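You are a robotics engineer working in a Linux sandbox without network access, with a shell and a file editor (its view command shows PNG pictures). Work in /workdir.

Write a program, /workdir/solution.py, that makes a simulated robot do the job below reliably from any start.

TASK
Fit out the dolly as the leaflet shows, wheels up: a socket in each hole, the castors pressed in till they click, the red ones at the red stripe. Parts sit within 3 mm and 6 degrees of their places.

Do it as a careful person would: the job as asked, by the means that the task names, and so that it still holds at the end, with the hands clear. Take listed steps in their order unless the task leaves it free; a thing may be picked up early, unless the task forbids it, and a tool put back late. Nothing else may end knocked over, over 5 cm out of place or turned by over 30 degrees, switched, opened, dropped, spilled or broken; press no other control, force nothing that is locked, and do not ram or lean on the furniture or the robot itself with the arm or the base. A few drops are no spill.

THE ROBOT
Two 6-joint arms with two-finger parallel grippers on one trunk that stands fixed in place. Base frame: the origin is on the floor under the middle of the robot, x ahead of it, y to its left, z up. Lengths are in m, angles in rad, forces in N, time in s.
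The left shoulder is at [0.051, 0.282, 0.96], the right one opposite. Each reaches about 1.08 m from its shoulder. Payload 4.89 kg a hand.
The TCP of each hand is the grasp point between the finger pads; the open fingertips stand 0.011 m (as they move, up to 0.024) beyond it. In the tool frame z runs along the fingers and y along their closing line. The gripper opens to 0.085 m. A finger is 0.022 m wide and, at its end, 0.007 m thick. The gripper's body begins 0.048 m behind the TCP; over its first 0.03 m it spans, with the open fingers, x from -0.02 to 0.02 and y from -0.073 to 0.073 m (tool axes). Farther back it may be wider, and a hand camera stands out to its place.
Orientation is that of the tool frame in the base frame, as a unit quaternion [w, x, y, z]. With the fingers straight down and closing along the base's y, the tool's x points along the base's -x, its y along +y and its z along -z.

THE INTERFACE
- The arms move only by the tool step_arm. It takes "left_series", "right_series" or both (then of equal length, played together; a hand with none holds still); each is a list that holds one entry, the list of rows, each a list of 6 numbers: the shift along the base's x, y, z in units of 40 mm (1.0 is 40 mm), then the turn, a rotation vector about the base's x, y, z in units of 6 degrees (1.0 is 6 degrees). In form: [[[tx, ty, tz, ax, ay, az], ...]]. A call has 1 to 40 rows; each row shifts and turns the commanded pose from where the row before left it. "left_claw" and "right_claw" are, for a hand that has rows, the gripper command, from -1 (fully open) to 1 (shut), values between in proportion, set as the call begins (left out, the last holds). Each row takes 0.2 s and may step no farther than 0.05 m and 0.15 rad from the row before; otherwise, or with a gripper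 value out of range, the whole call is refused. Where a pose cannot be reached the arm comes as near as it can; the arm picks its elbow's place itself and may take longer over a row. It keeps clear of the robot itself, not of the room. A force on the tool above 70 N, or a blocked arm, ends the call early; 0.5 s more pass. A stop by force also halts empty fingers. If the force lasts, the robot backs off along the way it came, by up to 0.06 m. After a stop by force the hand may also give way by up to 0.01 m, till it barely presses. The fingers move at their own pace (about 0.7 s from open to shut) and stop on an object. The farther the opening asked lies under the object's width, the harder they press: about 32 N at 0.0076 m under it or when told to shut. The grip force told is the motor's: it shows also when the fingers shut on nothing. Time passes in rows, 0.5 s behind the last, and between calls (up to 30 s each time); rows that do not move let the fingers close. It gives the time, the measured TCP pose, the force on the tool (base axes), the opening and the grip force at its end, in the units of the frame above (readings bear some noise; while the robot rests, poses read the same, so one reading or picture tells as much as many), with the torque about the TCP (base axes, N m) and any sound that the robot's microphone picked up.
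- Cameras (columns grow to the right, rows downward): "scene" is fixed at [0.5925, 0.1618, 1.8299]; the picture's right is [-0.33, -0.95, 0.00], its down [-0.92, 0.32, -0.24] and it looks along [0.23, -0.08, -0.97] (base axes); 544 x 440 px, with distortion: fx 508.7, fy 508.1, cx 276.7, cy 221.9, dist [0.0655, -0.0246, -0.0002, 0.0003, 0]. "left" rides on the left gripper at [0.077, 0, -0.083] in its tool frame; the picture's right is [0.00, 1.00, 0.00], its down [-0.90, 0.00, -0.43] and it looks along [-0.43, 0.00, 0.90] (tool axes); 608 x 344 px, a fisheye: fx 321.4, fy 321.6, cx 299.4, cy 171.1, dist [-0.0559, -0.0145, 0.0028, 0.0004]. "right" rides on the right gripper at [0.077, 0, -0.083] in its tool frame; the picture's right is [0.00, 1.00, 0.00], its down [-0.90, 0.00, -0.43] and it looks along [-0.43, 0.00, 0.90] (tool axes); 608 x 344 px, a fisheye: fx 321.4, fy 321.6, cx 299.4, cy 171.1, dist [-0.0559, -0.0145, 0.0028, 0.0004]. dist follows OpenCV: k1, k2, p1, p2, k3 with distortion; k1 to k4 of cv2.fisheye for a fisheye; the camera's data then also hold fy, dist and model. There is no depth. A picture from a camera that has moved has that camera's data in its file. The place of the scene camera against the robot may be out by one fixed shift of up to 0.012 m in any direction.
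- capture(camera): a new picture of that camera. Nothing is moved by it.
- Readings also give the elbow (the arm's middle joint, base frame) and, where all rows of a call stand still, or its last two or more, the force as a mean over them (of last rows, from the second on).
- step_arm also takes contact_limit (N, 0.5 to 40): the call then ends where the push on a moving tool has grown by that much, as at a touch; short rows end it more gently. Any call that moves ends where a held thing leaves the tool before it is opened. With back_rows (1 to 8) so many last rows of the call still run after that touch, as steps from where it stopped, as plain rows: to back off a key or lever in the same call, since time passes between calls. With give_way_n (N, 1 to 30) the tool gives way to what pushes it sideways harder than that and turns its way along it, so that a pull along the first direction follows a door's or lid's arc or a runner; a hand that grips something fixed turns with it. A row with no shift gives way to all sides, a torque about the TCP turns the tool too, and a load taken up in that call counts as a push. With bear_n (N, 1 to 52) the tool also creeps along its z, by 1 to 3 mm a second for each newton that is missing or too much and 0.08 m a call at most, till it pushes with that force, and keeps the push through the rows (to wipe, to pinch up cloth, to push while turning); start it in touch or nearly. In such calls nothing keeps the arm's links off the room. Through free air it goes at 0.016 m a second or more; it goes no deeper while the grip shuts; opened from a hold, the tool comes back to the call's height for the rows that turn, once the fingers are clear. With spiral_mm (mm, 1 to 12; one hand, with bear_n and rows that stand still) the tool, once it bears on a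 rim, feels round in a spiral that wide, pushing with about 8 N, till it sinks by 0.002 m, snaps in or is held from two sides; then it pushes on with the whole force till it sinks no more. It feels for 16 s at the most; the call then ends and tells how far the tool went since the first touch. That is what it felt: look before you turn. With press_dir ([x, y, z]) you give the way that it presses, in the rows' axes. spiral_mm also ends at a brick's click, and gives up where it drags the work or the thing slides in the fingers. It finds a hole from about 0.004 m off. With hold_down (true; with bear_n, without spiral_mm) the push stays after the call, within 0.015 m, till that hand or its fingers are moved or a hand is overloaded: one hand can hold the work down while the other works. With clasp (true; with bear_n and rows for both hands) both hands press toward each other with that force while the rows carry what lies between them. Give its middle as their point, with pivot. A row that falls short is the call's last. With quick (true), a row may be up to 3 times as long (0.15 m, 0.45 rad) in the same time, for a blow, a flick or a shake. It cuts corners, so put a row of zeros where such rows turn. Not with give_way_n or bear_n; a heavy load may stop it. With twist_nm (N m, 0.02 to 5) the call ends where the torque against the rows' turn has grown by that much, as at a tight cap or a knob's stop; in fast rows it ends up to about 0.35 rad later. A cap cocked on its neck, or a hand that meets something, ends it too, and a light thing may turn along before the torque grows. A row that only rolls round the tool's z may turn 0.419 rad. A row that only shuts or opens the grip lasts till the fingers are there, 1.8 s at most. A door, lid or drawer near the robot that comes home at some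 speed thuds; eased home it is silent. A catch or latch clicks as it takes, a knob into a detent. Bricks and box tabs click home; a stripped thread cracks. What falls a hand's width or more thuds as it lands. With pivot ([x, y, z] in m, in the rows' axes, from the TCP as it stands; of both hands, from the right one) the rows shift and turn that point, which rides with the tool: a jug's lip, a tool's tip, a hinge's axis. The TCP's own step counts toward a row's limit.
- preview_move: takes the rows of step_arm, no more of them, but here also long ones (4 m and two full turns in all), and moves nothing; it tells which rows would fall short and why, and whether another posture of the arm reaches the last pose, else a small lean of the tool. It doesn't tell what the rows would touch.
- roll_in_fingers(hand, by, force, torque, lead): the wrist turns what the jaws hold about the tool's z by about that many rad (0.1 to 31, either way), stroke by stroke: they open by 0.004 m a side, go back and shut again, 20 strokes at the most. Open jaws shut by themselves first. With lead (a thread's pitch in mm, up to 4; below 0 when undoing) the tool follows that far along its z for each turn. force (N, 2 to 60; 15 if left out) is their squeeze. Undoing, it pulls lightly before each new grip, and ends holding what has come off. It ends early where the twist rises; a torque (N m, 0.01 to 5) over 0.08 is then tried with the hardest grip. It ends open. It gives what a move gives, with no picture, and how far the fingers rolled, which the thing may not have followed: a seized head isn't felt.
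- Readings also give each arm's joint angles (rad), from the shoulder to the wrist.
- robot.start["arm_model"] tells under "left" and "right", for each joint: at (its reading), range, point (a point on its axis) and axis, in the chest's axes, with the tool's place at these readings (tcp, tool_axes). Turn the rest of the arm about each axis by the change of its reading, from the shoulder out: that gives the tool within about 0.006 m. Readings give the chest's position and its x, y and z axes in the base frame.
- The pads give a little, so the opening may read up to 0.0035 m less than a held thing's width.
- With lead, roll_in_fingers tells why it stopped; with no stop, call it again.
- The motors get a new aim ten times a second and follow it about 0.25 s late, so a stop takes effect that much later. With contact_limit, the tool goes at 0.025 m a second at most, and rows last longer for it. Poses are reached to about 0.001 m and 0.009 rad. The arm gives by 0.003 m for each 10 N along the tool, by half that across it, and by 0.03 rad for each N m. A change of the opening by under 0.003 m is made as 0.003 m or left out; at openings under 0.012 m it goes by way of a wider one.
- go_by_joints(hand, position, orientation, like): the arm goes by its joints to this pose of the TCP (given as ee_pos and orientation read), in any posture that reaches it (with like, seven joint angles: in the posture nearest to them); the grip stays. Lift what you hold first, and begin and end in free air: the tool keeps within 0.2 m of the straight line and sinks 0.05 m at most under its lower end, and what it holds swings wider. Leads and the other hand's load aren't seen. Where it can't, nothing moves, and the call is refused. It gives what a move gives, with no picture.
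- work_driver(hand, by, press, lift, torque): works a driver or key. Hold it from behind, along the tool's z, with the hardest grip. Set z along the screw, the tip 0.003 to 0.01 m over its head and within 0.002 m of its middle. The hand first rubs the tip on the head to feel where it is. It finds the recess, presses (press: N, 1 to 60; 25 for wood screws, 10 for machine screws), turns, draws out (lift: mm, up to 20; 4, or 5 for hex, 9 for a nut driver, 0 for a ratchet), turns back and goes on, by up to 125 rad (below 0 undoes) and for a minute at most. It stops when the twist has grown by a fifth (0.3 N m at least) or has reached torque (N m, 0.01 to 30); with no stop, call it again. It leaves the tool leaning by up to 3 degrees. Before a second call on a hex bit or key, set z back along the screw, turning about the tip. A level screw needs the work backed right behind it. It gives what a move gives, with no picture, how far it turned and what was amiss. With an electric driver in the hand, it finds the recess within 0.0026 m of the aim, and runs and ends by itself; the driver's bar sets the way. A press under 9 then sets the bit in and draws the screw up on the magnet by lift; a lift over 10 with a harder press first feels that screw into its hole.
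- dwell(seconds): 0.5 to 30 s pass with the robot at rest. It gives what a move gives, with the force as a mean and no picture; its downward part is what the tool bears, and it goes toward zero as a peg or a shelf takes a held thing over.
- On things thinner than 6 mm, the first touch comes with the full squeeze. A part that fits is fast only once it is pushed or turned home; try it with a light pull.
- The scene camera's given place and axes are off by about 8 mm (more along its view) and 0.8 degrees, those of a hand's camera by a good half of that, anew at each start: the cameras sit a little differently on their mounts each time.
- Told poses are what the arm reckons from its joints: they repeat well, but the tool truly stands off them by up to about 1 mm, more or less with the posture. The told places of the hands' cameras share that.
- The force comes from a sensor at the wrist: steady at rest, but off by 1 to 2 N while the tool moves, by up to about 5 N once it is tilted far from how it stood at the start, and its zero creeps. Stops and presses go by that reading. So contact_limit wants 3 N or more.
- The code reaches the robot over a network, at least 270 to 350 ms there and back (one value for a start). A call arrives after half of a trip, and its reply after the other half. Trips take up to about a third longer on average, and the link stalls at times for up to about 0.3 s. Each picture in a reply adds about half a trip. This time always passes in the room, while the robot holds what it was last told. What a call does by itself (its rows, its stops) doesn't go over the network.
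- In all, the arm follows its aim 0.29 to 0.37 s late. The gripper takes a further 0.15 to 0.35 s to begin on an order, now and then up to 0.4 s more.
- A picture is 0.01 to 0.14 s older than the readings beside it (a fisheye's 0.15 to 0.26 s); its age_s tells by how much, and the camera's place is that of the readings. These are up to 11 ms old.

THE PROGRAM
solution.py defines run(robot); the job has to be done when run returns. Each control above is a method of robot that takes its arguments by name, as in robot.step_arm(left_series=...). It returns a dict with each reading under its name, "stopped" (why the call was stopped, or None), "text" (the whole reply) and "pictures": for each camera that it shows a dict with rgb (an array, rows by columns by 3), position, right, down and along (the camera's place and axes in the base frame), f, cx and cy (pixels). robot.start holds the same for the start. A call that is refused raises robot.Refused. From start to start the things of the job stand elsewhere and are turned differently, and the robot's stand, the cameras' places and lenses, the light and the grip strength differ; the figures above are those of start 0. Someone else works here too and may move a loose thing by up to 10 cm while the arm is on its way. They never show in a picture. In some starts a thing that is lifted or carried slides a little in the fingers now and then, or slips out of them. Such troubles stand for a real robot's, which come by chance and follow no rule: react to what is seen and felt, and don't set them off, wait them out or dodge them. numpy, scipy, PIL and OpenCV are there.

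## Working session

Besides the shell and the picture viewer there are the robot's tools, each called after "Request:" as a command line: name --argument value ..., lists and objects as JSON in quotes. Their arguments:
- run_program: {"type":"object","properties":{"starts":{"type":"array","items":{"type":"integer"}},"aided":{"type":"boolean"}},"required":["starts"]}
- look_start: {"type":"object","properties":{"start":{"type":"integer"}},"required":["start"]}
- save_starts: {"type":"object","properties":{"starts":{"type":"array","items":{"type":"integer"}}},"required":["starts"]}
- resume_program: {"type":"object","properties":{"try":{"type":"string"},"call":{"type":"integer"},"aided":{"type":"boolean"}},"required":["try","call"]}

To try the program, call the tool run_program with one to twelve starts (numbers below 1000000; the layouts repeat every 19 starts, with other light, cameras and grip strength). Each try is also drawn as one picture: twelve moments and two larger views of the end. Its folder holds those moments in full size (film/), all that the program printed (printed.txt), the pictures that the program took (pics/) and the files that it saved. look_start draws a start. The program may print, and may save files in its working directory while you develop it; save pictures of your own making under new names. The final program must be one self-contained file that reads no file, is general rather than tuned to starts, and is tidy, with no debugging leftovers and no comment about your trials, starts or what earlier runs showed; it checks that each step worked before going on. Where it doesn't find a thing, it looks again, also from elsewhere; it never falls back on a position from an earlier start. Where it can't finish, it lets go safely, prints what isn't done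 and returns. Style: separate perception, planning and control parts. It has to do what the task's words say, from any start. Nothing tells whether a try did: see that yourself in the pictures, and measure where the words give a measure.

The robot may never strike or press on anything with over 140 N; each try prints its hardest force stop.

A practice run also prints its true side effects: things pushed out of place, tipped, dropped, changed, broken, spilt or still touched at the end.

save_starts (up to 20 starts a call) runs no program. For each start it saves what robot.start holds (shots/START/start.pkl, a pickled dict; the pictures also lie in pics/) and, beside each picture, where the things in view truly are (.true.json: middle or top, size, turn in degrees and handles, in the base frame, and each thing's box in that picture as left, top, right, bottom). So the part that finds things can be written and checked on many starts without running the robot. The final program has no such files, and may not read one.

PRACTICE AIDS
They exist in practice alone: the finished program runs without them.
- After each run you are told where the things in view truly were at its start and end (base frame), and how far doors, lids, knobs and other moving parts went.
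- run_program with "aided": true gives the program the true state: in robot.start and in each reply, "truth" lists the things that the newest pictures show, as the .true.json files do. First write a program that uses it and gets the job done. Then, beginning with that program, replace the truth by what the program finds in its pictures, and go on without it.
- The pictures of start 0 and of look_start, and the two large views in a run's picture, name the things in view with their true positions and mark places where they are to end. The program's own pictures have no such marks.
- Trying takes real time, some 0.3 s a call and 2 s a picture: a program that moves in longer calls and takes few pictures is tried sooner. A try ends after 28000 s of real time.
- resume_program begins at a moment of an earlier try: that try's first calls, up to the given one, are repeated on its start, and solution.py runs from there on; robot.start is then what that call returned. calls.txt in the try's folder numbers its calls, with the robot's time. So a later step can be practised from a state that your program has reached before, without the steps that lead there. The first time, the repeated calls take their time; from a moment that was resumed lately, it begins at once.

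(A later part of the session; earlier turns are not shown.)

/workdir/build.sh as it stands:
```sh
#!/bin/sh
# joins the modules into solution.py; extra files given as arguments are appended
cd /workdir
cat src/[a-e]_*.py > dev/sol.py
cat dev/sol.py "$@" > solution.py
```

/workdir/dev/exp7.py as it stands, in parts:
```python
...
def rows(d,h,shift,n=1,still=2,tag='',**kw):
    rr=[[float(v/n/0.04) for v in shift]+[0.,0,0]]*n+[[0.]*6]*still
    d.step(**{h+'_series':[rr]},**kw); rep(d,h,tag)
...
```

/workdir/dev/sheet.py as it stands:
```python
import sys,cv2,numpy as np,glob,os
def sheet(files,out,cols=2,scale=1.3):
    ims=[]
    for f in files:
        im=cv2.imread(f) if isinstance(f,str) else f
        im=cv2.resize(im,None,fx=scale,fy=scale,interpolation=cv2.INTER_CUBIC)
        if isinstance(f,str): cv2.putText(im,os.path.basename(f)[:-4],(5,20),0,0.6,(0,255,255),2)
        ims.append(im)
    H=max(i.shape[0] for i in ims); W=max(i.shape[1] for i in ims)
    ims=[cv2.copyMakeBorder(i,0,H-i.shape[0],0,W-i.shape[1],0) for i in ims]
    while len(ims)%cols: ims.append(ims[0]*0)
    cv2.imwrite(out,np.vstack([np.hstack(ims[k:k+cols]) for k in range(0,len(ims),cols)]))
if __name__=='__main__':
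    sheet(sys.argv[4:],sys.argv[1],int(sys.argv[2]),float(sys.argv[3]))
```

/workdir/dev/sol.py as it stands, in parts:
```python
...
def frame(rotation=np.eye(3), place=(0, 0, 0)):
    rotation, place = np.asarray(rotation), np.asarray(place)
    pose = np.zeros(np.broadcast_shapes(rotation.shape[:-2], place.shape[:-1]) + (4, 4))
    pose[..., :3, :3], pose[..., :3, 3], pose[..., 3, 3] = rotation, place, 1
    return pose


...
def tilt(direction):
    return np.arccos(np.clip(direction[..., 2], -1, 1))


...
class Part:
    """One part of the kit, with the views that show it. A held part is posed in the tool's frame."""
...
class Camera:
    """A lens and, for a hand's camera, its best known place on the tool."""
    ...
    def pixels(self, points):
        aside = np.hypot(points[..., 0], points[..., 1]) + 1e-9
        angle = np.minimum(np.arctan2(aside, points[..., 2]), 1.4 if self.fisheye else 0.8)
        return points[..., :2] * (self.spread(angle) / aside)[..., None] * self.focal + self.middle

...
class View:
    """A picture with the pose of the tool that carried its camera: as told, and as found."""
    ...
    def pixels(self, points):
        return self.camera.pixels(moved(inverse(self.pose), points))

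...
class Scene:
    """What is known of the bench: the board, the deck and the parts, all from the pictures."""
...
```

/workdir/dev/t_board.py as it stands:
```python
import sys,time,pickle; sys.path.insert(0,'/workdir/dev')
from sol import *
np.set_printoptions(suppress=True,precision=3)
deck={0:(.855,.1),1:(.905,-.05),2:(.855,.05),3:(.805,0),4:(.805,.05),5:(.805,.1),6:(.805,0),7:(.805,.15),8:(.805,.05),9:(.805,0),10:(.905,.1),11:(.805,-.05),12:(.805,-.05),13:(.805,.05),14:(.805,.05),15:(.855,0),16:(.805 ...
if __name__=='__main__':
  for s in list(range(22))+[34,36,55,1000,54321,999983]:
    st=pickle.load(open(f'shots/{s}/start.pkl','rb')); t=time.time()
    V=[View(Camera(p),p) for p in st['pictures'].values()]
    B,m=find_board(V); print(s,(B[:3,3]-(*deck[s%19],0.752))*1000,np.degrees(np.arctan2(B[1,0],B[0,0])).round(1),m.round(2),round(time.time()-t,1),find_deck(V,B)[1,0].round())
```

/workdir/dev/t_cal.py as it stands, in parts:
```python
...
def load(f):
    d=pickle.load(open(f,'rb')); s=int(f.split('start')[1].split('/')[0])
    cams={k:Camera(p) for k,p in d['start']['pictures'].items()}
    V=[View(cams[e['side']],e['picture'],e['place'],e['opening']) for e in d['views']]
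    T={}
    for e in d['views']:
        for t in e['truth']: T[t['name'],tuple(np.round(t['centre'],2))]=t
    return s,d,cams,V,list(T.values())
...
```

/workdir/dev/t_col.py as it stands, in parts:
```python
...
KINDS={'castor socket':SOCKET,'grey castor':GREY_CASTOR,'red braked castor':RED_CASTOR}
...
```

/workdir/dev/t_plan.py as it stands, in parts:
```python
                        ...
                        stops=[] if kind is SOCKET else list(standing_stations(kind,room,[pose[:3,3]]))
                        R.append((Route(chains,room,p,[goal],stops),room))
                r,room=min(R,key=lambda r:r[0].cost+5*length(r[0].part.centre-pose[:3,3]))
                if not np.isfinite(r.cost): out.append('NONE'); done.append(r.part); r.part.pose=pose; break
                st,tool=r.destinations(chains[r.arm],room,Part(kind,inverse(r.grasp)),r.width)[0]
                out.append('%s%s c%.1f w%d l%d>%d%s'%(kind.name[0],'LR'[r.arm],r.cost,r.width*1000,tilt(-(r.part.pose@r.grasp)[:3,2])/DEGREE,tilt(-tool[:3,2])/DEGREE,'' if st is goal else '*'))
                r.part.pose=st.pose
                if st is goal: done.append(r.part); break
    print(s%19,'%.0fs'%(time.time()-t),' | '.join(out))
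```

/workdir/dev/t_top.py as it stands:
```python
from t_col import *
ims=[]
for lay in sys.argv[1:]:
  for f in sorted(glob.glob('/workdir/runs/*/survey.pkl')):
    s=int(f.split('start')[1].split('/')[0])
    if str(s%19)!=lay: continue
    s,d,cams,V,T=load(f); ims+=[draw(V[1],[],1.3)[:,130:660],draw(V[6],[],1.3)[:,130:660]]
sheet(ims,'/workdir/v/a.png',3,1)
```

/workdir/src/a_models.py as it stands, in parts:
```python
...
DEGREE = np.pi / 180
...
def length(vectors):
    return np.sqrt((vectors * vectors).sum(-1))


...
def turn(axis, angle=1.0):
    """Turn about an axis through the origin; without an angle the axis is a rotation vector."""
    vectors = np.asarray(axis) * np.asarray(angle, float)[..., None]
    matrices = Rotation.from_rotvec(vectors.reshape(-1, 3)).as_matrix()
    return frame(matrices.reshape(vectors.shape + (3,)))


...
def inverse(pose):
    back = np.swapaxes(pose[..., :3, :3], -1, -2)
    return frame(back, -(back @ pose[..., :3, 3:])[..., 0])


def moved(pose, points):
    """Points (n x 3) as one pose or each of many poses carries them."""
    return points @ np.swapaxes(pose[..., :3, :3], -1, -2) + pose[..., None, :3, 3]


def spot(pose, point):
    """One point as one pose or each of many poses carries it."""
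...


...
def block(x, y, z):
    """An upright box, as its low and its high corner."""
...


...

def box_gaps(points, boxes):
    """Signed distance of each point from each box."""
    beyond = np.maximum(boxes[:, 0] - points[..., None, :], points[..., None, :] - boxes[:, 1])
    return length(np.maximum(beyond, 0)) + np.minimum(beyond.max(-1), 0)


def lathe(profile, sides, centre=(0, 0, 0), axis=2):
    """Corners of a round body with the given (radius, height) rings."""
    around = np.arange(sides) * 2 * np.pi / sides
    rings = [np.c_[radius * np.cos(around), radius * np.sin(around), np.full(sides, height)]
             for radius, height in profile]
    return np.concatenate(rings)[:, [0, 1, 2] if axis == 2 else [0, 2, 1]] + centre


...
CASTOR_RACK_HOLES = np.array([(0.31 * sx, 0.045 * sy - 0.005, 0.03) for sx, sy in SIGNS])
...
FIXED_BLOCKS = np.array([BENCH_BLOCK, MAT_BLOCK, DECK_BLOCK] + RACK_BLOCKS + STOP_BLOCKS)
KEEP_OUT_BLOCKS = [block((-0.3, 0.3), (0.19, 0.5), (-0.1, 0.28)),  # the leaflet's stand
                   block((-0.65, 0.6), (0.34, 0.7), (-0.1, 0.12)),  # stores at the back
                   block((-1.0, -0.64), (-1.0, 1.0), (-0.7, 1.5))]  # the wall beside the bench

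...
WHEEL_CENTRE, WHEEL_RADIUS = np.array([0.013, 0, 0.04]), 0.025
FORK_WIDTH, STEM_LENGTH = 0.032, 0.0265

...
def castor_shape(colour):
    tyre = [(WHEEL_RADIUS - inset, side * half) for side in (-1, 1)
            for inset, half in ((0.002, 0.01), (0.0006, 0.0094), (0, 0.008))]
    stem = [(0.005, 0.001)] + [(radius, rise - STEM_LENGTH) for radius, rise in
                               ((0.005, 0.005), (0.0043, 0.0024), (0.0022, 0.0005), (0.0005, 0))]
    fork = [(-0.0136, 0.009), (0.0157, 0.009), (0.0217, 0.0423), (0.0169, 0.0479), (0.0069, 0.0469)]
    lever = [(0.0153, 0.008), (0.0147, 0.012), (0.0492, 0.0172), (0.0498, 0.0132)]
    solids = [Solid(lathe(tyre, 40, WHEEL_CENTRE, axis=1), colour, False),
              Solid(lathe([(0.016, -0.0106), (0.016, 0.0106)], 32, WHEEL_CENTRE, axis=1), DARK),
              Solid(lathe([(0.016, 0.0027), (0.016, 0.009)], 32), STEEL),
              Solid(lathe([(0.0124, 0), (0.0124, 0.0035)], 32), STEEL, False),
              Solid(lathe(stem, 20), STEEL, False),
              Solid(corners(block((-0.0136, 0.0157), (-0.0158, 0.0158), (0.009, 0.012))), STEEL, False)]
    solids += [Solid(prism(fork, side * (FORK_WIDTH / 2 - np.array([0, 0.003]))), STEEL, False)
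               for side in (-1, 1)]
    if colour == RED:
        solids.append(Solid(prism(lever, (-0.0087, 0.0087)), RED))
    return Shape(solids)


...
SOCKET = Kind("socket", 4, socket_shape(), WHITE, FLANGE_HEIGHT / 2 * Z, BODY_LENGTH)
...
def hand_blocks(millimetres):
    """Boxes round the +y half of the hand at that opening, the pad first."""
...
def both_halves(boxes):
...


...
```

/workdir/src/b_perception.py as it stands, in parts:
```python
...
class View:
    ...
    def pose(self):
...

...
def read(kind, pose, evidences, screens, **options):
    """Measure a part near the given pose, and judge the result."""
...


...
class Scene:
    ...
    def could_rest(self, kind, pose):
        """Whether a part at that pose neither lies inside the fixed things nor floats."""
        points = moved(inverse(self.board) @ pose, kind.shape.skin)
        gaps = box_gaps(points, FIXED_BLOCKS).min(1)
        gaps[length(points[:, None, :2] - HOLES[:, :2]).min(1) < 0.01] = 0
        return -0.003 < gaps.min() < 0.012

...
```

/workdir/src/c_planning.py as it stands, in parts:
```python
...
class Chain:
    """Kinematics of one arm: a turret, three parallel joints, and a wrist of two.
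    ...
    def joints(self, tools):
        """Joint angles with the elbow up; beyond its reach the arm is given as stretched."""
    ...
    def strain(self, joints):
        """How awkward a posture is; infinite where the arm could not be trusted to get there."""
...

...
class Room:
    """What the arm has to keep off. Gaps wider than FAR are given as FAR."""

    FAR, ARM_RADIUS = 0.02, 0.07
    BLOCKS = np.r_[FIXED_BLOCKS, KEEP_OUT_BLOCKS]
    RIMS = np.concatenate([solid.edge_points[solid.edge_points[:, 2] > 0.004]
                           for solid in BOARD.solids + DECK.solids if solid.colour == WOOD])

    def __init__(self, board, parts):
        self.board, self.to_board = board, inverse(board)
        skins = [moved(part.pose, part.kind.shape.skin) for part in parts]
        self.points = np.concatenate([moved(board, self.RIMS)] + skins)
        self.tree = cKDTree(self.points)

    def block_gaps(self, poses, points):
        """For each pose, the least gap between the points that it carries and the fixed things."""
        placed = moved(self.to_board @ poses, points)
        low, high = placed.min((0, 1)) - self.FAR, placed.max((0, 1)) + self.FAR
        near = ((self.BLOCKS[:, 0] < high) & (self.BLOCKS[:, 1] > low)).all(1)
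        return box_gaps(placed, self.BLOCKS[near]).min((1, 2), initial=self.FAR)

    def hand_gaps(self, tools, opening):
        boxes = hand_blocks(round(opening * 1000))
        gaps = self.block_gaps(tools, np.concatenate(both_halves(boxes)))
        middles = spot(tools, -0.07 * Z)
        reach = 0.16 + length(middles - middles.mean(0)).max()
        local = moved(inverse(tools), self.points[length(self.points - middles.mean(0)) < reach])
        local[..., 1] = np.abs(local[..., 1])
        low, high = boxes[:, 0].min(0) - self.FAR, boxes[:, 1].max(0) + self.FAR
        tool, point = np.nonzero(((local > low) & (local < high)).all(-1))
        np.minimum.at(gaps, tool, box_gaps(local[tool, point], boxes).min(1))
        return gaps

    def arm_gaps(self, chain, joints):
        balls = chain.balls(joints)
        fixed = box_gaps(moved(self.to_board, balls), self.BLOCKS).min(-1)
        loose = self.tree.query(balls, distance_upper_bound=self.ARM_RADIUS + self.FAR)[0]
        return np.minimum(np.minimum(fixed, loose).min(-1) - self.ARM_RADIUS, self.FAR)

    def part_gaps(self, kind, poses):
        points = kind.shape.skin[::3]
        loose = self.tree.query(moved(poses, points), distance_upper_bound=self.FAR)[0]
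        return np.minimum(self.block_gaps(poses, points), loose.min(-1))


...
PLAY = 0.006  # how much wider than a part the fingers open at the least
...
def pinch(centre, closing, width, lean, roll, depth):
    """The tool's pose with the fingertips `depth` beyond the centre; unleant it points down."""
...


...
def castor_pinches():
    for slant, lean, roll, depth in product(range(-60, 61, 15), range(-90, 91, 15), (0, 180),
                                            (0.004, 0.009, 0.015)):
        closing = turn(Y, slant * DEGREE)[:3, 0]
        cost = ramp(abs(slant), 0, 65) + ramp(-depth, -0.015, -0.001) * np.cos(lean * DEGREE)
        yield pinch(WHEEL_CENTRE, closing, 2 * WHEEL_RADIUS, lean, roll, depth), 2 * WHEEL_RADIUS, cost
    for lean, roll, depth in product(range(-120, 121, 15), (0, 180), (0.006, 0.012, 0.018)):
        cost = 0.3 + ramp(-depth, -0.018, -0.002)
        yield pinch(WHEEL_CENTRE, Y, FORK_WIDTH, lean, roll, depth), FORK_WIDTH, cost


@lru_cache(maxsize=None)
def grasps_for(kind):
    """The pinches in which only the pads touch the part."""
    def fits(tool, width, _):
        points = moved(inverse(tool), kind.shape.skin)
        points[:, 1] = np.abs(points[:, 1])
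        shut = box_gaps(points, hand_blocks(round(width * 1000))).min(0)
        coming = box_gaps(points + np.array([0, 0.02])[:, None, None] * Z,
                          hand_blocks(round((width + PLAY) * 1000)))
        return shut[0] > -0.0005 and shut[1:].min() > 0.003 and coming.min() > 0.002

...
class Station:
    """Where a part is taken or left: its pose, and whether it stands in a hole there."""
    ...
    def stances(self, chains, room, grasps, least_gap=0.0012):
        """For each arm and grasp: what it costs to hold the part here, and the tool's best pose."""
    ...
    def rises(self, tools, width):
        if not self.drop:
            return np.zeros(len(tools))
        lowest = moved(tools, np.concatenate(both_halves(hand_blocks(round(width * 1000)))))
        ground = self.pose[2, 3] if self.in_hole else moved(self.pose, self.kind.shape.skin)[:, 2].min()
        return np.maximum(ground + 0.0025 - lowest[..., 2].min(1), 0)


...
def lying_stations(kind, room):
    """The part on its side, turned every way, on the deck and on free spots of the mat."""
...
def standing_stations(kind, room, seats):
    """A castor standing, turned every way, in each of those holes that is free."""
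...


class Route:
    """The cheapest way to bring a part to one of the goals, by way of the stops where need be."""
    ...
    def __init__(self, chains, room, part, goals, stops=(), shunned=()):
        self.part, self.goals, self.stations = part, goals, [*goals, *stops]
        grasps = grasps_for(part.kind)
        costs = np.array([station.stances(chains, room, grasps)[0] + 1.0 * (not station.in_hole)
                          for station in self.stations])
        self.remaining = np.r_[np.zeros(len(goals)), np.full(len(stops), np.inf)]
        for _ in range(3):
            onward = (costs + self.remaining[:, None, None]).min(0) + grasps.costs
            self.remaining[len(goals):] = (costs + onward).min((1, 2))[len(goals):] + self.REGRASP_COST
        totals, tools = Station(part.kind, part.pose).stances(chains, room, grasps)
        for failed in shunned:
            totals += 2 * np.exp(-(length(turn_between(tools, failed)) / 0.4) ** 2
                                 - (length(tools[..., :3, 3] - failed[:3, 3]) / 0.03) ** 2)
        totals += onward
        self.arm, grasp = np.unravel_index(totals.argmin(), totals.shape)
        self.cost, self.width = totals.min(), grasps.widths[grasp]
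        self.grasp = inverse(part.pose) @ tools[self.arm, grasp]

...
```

View /workdir/v/a.png

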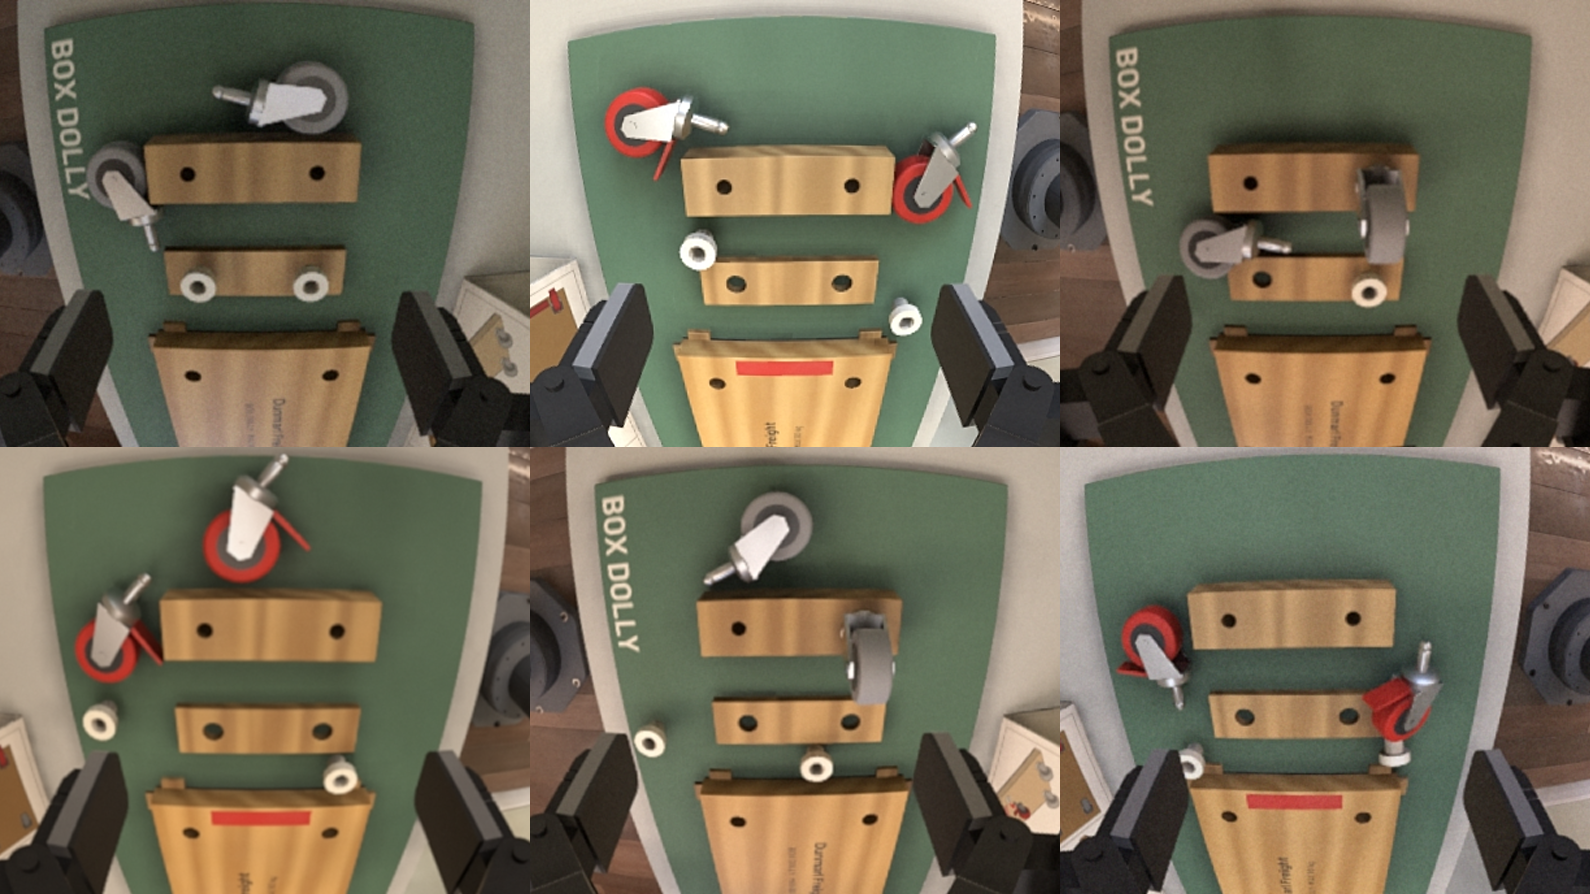

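```bash
cd /workdir && python - <<'EOF'
p='src/a_models.py'; s=open(p).read()
a=s.index('def box_gaps'); b=s.index('def lathe(')
s=s[:a]+'''def box_gaps(points, boxes):
    """Signed distance of the points from each box; the boxes run along the first axis."""
    boxes = boxes.astype(np.float32).reshape(boxes.shape + (1,) * (points.ndim - 1))
    x, y, z = (np.maximum(boxes[:, 0, axis] - values, values - boxes[:, 1, axis])
               for axis, values in enumerate(np.moveaxis(points, -1, 0).astype(np.float32, order="C")))
    outside = np.sqrt(sum(np.maximum(beyond, 0) ** 2 for beyond in (x, y, z)))
    return outside + np.minimum(np.maximum(np.maximum(x, y), z), 0)


'''+s[b:]
s=s.replace("FORK_WIDTH, STEM_LENGTH = 0.032, 0.0265","FORK_WIDTH, STEM_RADIUS, STEM_LENGTH = 0.032, 0.005, 0.0265")
s=s.replace('''    stem = [(0.005, 0.001)] + [(radius, rise - STEM_LENGTH) for radius, rise in
                               ((0.005, 0.005), (0.0043, 0.0024), (0.0022, 0.0005), (0.0005, 0))]''','''    tip = [(STEM_RADIUS, 0.005), (0.0043, 0.0024), (0.0022, 0.0005), (0.0005, 0)]
    stem = [(STEM_RADIUS, 0.001)] + [(radius, rise - STEM_LENGTH) for radius, rise in tip]''')
open(p,'w').write(s)
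p='src/b_perception.py'; s=open(p).read()
s=s.replace("gaps = box_gaps(points, FIXED_BLOCKS).min(1)","gaps = box_gaps(points, FIXED_BLOCKS).min(0)")
open(p,'w').write(s)
p='src/c_planning.py'; s=open(p).read()
a=s.index('    def block_gaps('); b=s.index('    def part_gaps(')
s=s[:a]+'''    def block_gaps(self, poses, points):
        """For each pose, the least gap between the points that it carries and the fixed things."""
        placed = moved(self.to_board @ poses, points)
        low = np.nonzero(placed[..., 2] < 0.03 + self.FAR)
        gaps = box_gaps(placed, self.KEEP_OUT).min((0, 2), initial=self.FAR)
        np.minimum.at(gaps, low[0], box_gaps(placed[low], FIXED_BLOCKS).min(0))
        return gaps

    def hand_gaps(self, tools, opening):
        boxes = hand_blocks(round(opening * 1000))
        gaps = self.block_gaps(tools, hand_corners(round(opening * 1000)))
        middles = spot(tools, -0.07 * Z)
        reach = 0.16 + length(middles - middles.mean(0)).max()
        near = self.points[length(self.points - middles.mean(0)) < reach]
        x, y, z = np.moveaxis(inverse(tools)[:, :3].astype(np.float32) @ near.T, 1, 0)
        y = np.abs(y)
        tool, point = np.nonzero((z < boxes[0, 1, 2] + self.FAR) & (y < 0.075 + self.FAR)
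                                 & (np.abs(x) < np.where(z < -0.06, 0.1, 0.02) + self.FAR))
        local = np.c_[x[tool, point], y[tool, point], z[tool, point]]
        np.minimum.at(gaps, tool, box_gaps(local, boxes).min(0))
        return gaps

    def arm_gaps(self, chain, joints):
        balls = chain.balls(joints)
        fixed = box_gaps(moved(self.to_board, balls), np.r_[FIXED_BLOCKS, self.KEEP_OUT]).min(0)
        loose = self.tree.query(balls, distance_upper_bound=self.ARM_RADIUS + self.FAR)[0]
        return np.minimum(np.minimum(fixed, loose).min(-1) - self.ARM_RADIUS, self.FAR)

'''+s[b:]
s=s.replace("    BLOCKS = np.r_[FIXED_BLOCKS, KEEP_OUT_BLOCKS]\n","")
s=s.replace("self.KEEP_OUT","KEEP_OUT_BLOCKS")
s=s.replace('''        self.points = np.concatenate([moved(board, self.RIMS)] + skins)
        self.tree = cKDTree(self.points)
''','''        self.points = np.concatenate([moved(board, self.RIMS)] + skins)
        self.tree = cKDTree(self.points)
''')
s=s.replace('''        x, y, z = np.moveaxis(inverse(tools)[:, :3].astype(np.float32) @ near.T, 1, 0)
''','''        near = np.c_[near, np.ones(len(near))].astype(np.float32)
        x, y, z = (inverse(tools)[:, axis].astype(np.float32) @ near.T for axis in range(3))
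''')
s=s.replace("np.concatenate(both_halves(hand_blocks(round(width * 1000))))","hand_corners(round(width * 1000))")
s=s.replace('''        yield pinch(WHEEL_CENTRE, Y, FORK_WIDTH, lean, roll, depth), FORK_WIDTH, cost
''','''        yield pinch(WHEEL_CENTRE, Y, FORK_WIDTH, lean, roll, depth), FORK_WIDTH, cost
    for around, lean, roll in product(range(0, 180, 30), (-115, -90, 90, 115, 180), (0, 180)):
        closing = turn(Z, around * DEGREE)[:3, 0]
        yield pinch(-0.016 * Z, closing, 2 * STEM_RADIUS, lean, roll, 0.008), 2 * STEM_RADIUS, 0.7
''')
s=s.replace("shut = box_gaps(points, hand_blocks(round(width * 1000))).min(0)","shut = box_gaps(points, hand_blocks(round(width * 1000))).min(1)")
open(p,'w').write(s)
p='src/a_models.py'; s=open(p).read()
s=s.replace('''@lru_cache(maxsize=None)
def pad_shape''','''@lru_cache(maxsize=None)
def hand_corners(millimetres):
    return np.concatenate(both_halves(hand_blocks(millimetres)))


@lru_cache(maxsize=None)
def pad_shape''')
s=s.replace('''KEEP_OUT_BLOCKS = [block((-0.3, 0.3), (0.19, 0.5), (-0.1, 0.28)),  # the leaflet's stand
                   block((-0.65, 0.6), (0.34, 0.7), (-0.1, 0.12)),  # stores at the back
                   block((-1.0, -0.64), (-1.0, 1.0), (-0.7, 1.5))]  # the wall beside the bench''','''KEEP_OUT_BLOCKS = np.array([block((-0.3, 0.3), (0.19, 0.5), (-0.1, 0.28)),  # the leaflet's stand
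                            block((-0.65, 0.6), (0.34, 0.7), (-0.1, 0.12)),  # stores at the back
                            block((-1.0, -0.64), (-1.0, 1.0), (-0.7, 1.5))])  # the side wall''')
open(p,'w').write(s)
p='dev/t_plan.py'; s=open(p).read()
s=s.replace('''                        R.append((Route(chains,room,p,[goal],stops),room))
''','''                        r=Route(chains,room,p,[goal],stops)
                        if r.cost>4: r=Route(chains,room,p,[goal],stops+list(lying_stations(kind,room))+([] if kind is SOCKET else list(standing_stations(kind,room,moved(S.board,CASTOR_RACK_HOLES)))))
                        R.append((r,room))
''').replace("range(3):","range(4):").replace("'' if st is goal else '*'","'' if st is goal else '~' if not st.in_hole else '*' if length(st.pose[:3,3]-pose[:3,3])<0.01 else '#'").replace("' | '.join(out)","' | '.join(out[2:])")
open(p,'w').write(s)
EOF
./build.sh; cd dev; python -m cProfile -s tottime t_plan.py 57 | head -18 | cut -c1-200; python t_plan.py 58 59 61 63 65 > a.txt & python t_plan.py 68 69 71 72 73 | tail -n +4; wait; tail -n +4 a.txt
```

```text
socket 98 (array([0.01, 0.03]), array([22, 76]))
grey castor 606 (array([0.01, 0.03, 0.05]), array([ 60,  90, 456]))
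red castor 386 (array([0.01, 0.03, 0.05]), array([ 60,  78, 248]))
0 8s sL c0.8 w28 l0>0 | sR c0.8 w28 l0>0 | gL c0.0 w50 l14>15 | gL c1.9 w50 l15>74* | gL c0.0 w50 l0>0 | rR c2.7 w50 l45>52# | rR c0.1 w50 l29>30 | rR c1.8 w50 l31>59* | rR c0.0 w50 l0>0
         3081259 function calls (3066553 primitive calls) in 9.748 seconds

   Ordered by: internal time

   ncalls  tottime  percall  cumtime  percall filename:lineno(function)
     3771    1.703    0.000    6.406    0.002 sol.py:1049(hand_gaps)
     8846    0.929    0.000    0.929    0.000 {method 'nonzero' of 'numpy.ndarray' objects}
    15084    0.671    0.000    0.887    0.000 sol.py:1056(<genexpr>)
    69128    0.638    0.000    0.638    0.000 sol.py:109(<genexpr>)
    69128    0.505    0.000    0.505    0.000 sol.py:111(<genexpr>)
    17282    0.486    0.000    2.052    0.000 sol.py:106(box_gaps)
    66341    0.461    0.000    0.461    0.000 {method 'reduce' of 'numpy.ufunc' objects}
     8607    0.446    0.000    0.461    0.000 sol.py:66(moved)
    22302    0.290    0.000    0.515    0.000 sol.py:49(turn)
11 98s sL c0.8 w28 l0>0 | sR c0.8 w28 l0>0 | gL c2.5 w50 l16>79# | gL c0.0 w50 l15>15 | NONE | rR c0.0 w50 l23>15 | rR c5.6 w10 l0>0~ | rR c1.8 w50 l29>60* | rR c0.0 w50 l15>14
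12 54s sL c0.8 w28 l0>0 | sR c0.9 w28 l10>9 | gL c0.0 w50 l14>14 | gL c2.7 w50 l22>75* | gL c0.0 w50 l0>0 | rR c2.5 w50 l30>61* | rR c0.1 w50 l0>0 | NONE
14 40s sL c0.8 w28 l0>0 | sR c0.8 w28 l0>0 | gL c2.0 w50 l31>60* | gL c0.1 w50 l14>15 | gL c3.2 w32 l36>60* | gL c0.0 w50 l14>14 | rR c2.2 w50 l30>59* | rR c0.4 w50 l15>14 | rR c1.5 w50 l45>45
15 80s sL c0.8 w28 l0>0 | sL c2.1 w28 l31>39 | gL c0.1 w50 l21>21 | gL c2.0 w50 l16>74* | gL c0.0 w50 l0>0 | rR c5.1 w10 l31>0~ | rR c1.3 w50 l45>45 | rR c7.3 w10 l28>29~ | rR c1.8 w50 l30>59* | rR c0.0 w50 l0>0
16 26s sL c0.8 w28 l0>0 | sR c0.8 w28 l0>0 | gL c0.0 w50 l14>14 | gL c1.8 w50 l30>59* | gL c0.0 w50 l14>15 | rR c0.1 w50 l10>21 | rR c1.9 w50 l15>74* | rR c0.0 w50 l0>0
1 96s sL c0.9 w28 l0>0 | sR c0.8 w28 l0>0 | gL c4.5 w50 l1>89# | gL c2.6 w32 l45>44* | gL c0.6 w50 l33>33 | gL c3.7 w50 l1>89# | gL c0.2 w50 l0>0 | rR c3.5 w50 l30>61* | rR c1.6 w32 l29>29* | rR c0.2 w50 l29>29 | rR c3.1 w50 l2>89* | rR c0.0 w50 l0>0
2 53s sL c0.8 w28 l0>0 | sR c0.8 w28 l0>0 | gL c0.0 w50 l14>14 | gL c2.2 w50 l17>89* | gL c0.0 w50 l0>0 | rR c2.8 w50 l30>60* | rR c0.9 w32 l29>30 | rR c3.3 w50 l60>33* | rR c0.0 w50 l0>0
4 120s sL c0.8 w28 l0>0 | sR c0.8 w28 l0>0 | gL c3.8 w50 l60>64* | gL c0.1 w50 l21>21 | gL c5.5 w10 l1>0~ | gL c1.8 w50 l29>59* | gL c0.0 w50 l14>15 | rR c4.9 w50 l1>0~ | rR c2.2 w50 l29>59* | rR c0.4 w50 l14>14 | rR c5.5 w10 l1>0~ | rR c1.8 w50 l29>59* | rL c0.0 w50 l15>14
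6 37s sL c0.8 w28 l0>0 | sR c0.8 w28 l0>0 | gL c2.0 w50 l30>61* | gL c0.1 w50 l14>15 | gL c1.9 w50 l16>74* | gL c0.0 w50 l0>0 | rR c2.2 w50 l31>61* | rR c0.3 w50 l14>14 | NONE
8 12s sL c0.8 w28 l0>0 | sR c0.8 w28 l0>0 | gL c0.0 w50 l14>15 | gL c5.5 w10 l1>0~ | gL c1.8 w50 l29>59* | gL c0.0 w50 l14>14 | rR c0.1 w50 l15>21 | rR c2.0 w50 l30>59* | rR c0.0 w50 l0>0
```

```bash
cd /workdir/dev && cat > t_why.py <<'EOF'
from t_col import *
K={k.name:k for k in KINDS.values()}
for f in sorted(glob.glob('/workdir/runs/*/survey.pkl')):
    s,d,cams,V,T=load(f); c=pickle.load(open(f.replace('survey','cal'),'rb'))
    if sys.argv[1:] and str(s%19) not in sys.argv[1:]: continue
    S=Scene(c['B'],c['D']); S.parts=[Part(K[n],p) for n,p in c['parts'][:4]]
    chains=[Chain(d['start'],h) for h in ('left','right')]
    for p in S.parts:
        room=Room(S.board,[q for q in S.parts if q is not p]); G=grasps_for(p.kind)
        cost,tools=Station(p.kind,p.pose).stances(chains,room,G); ok=np.isfinite(cost).any(0)
        if ok.sum()>6: continue
        L=inverse(S.board)@p.pose
        print(s%19,p.kind.name,(L[:3,3]*1000).round(),'z',L[:3,2].round(1),'ok',ok.sum())
        T0=p.pose@G.tools; ch=chains[int(L[0,3]>0)]; rows=[]
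        for i in np.nonzero(T0[:,2,2]<-.5)[0]:
            j=ch.joints(T0[i]); rows.append((room.hand_gaps(T0[i][None],G.widths[i]+PLAY)[0]*1000,G.widths[i]*1000,tilt(-T0[i][:3,2])/DEGREE,ch.strain(j),room.arm_gaps(ch,j[None])[0]*1000,j[2],j[5],cost[:,i].min()))
        print(np.array(sorted(rows,reverse=True)[:6]))
EOF
python t_why.py 11 12 6; python t_top.py 11 6
```

```text
6 red castor [279.  84.  17.] z [-0.1  1.  -0. ] ok 0
[[ 9.5  50.    1.95  0.31 -7.96  0.59 -0.05   inf]
 [ 8.7  50.    1.95  0.31 -7.96  0.59  0.22   inf]
 [ 8.62 50.    1.95  0.31 -7.96  0.59 -0.31   inf]
 [ 6.64 50.    1.95  0.3  -7.86  0.6  -0.31   inf]
 [ 6.48 50.    1.95  0.3  -7.86  0.6  -0.05   inf]
 [ 6.39 50.    1.95  0.3  -7.86  0.6   0.22   inf]]
11 red castor [306.  97.  16.] z [ 0.9 -0.4  0. ] ok 2
[[ 7.79 10.    0.85  0.02 12.22  0.82  1.95  0.09]
 [ 7.79 10.    0.85  0.02 12.22  0.82 -1.19  0.09]
 [-0.03 10.   29.16  0.   20.    1.32  1.97   inf]
 [-0.03 10.   29.16  0.   20.    1.32 -1.17   inf]
 [-0.53 50.   45.14  0.   20.    1.03  1.33   inf]
 [-0.53 50.   45.14  0.   20.    1.03 -1.81   inf]]
11 grey castor [-264.  -66.   18.] z [0.4 0.9 0. ] ok 0
[[-1.61 50.   53.     inf 20.    0.   -0.54   inf]
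 [-1.75 10.   18.88  0.62 20.    1.59  2.97   inf]
 [-1.75 10.   18.88  0.   20.    1.59 -0.17   inf]
 [-2.67 50.   38.35   inf 20.    0.26  2.48   inf]
 [-2.67 50.   38.35   inf 20.    0.26 -0.66   inf]
 [-2.69 10.   54.44  0.   20.    1.81  2.66   inf]]
12 red castor [329.  98.  15.] z [-0.7  0.7  0. ] ok 0
[[12.64 50.    0.02  0.06  2.31  0.76 -0.57   inf]
 [12.64 50.    0.02  0.06  2.31  0.76 -0.84   inf]
 [ 9.92 50.    0.02  0.06  2.31  0.76  2.04   inf]
 [ 9.92 50.    0.02  0.06  2.31  0.76 -1.1    inf]
 [ 7.64 50.    0.02  0.06  2.31  0.76 -0.57   inf]
 [ 7.64 50.    0.02  0.06  2.31  0.76  2.04   inf]]
```

View /workdir/v/a.png

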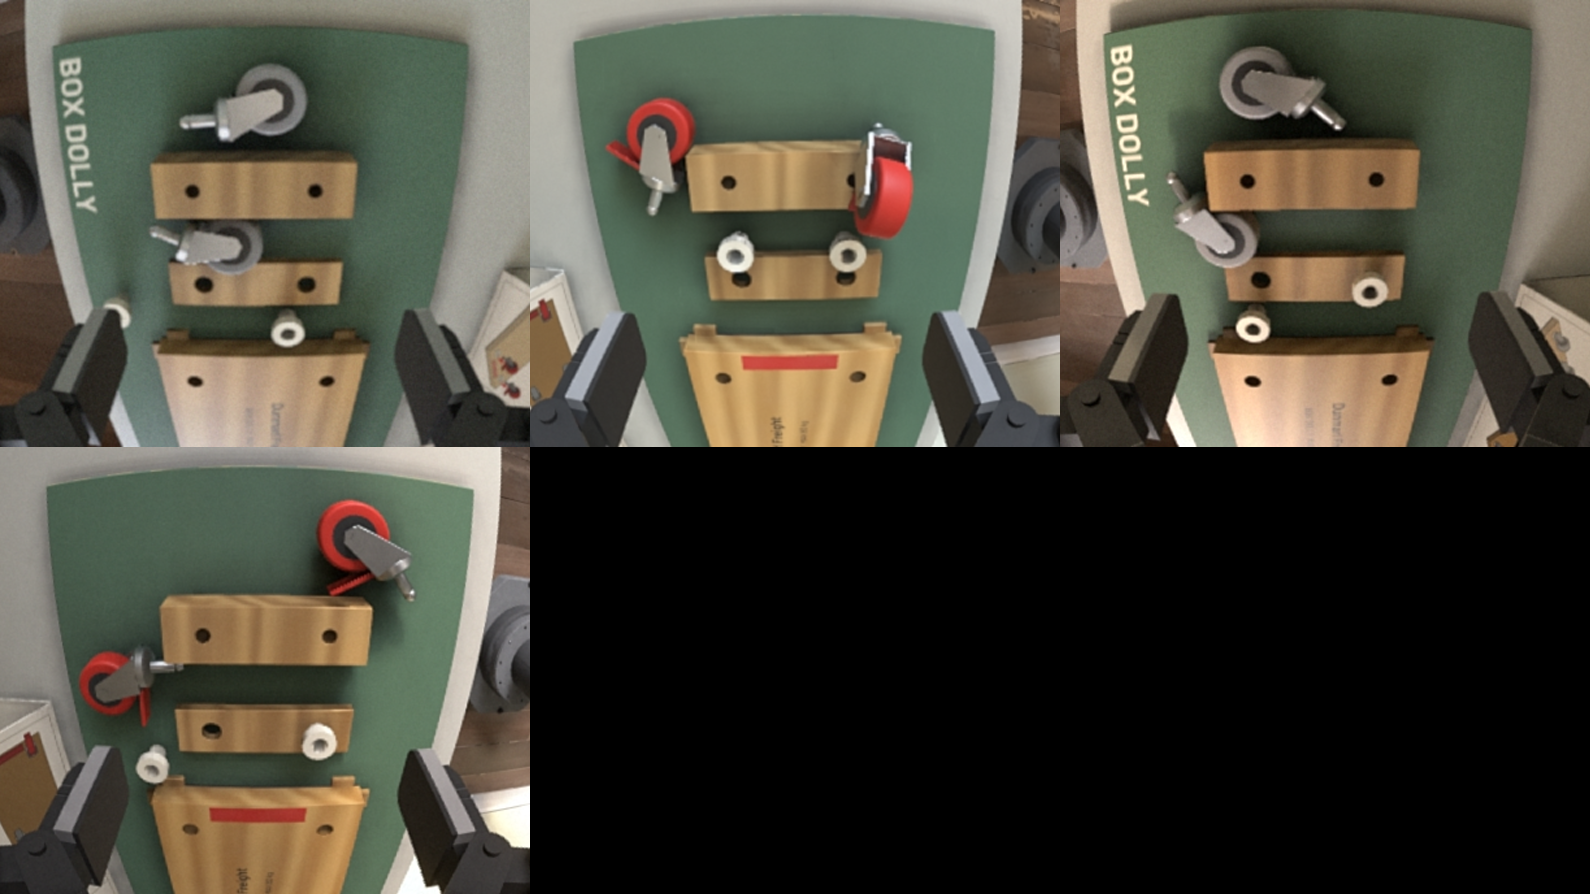

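```bash
cd /workdir/dev && cat > t_leaf.py <<'EOF'
from t_cal import *
ims=[]
for s in (0,1,6,9,12,15,17,4,10):
    d=pickle.load(open('/workdir/shots/%d/start.pkl'%s,'rb')); p=d['pictures']['scene']; v=View(Camera(p),p)
    B=frame(turn(Z,-np.pi/2)[:3,:3],(*DECKS[s],0.752))
    im=cv2.resize(v.rgb[:,:,::-1],None,fx=1.2,fy=1.2)
    for y,z,col in ((0.19,-0.012,(255,255,0)),(0.25,-0.012,(255,0,0))):
        for x in np.arange(-0.3,0.31,0.05):
            u=v.pixels(spot(B,np.array([x,y,z]))[None])[0]*1.2; cv2.circle(im,tuple(u.round().astype(int)),3 if abs(abs(x)-0.2)<0.01 else 1,col,-1)
    ims.append(im[:400,:600])
sheet(ims,'/workdir/v/a.png',3,1)
EOF
python t_leaf.py
```

```text
(no output)
```

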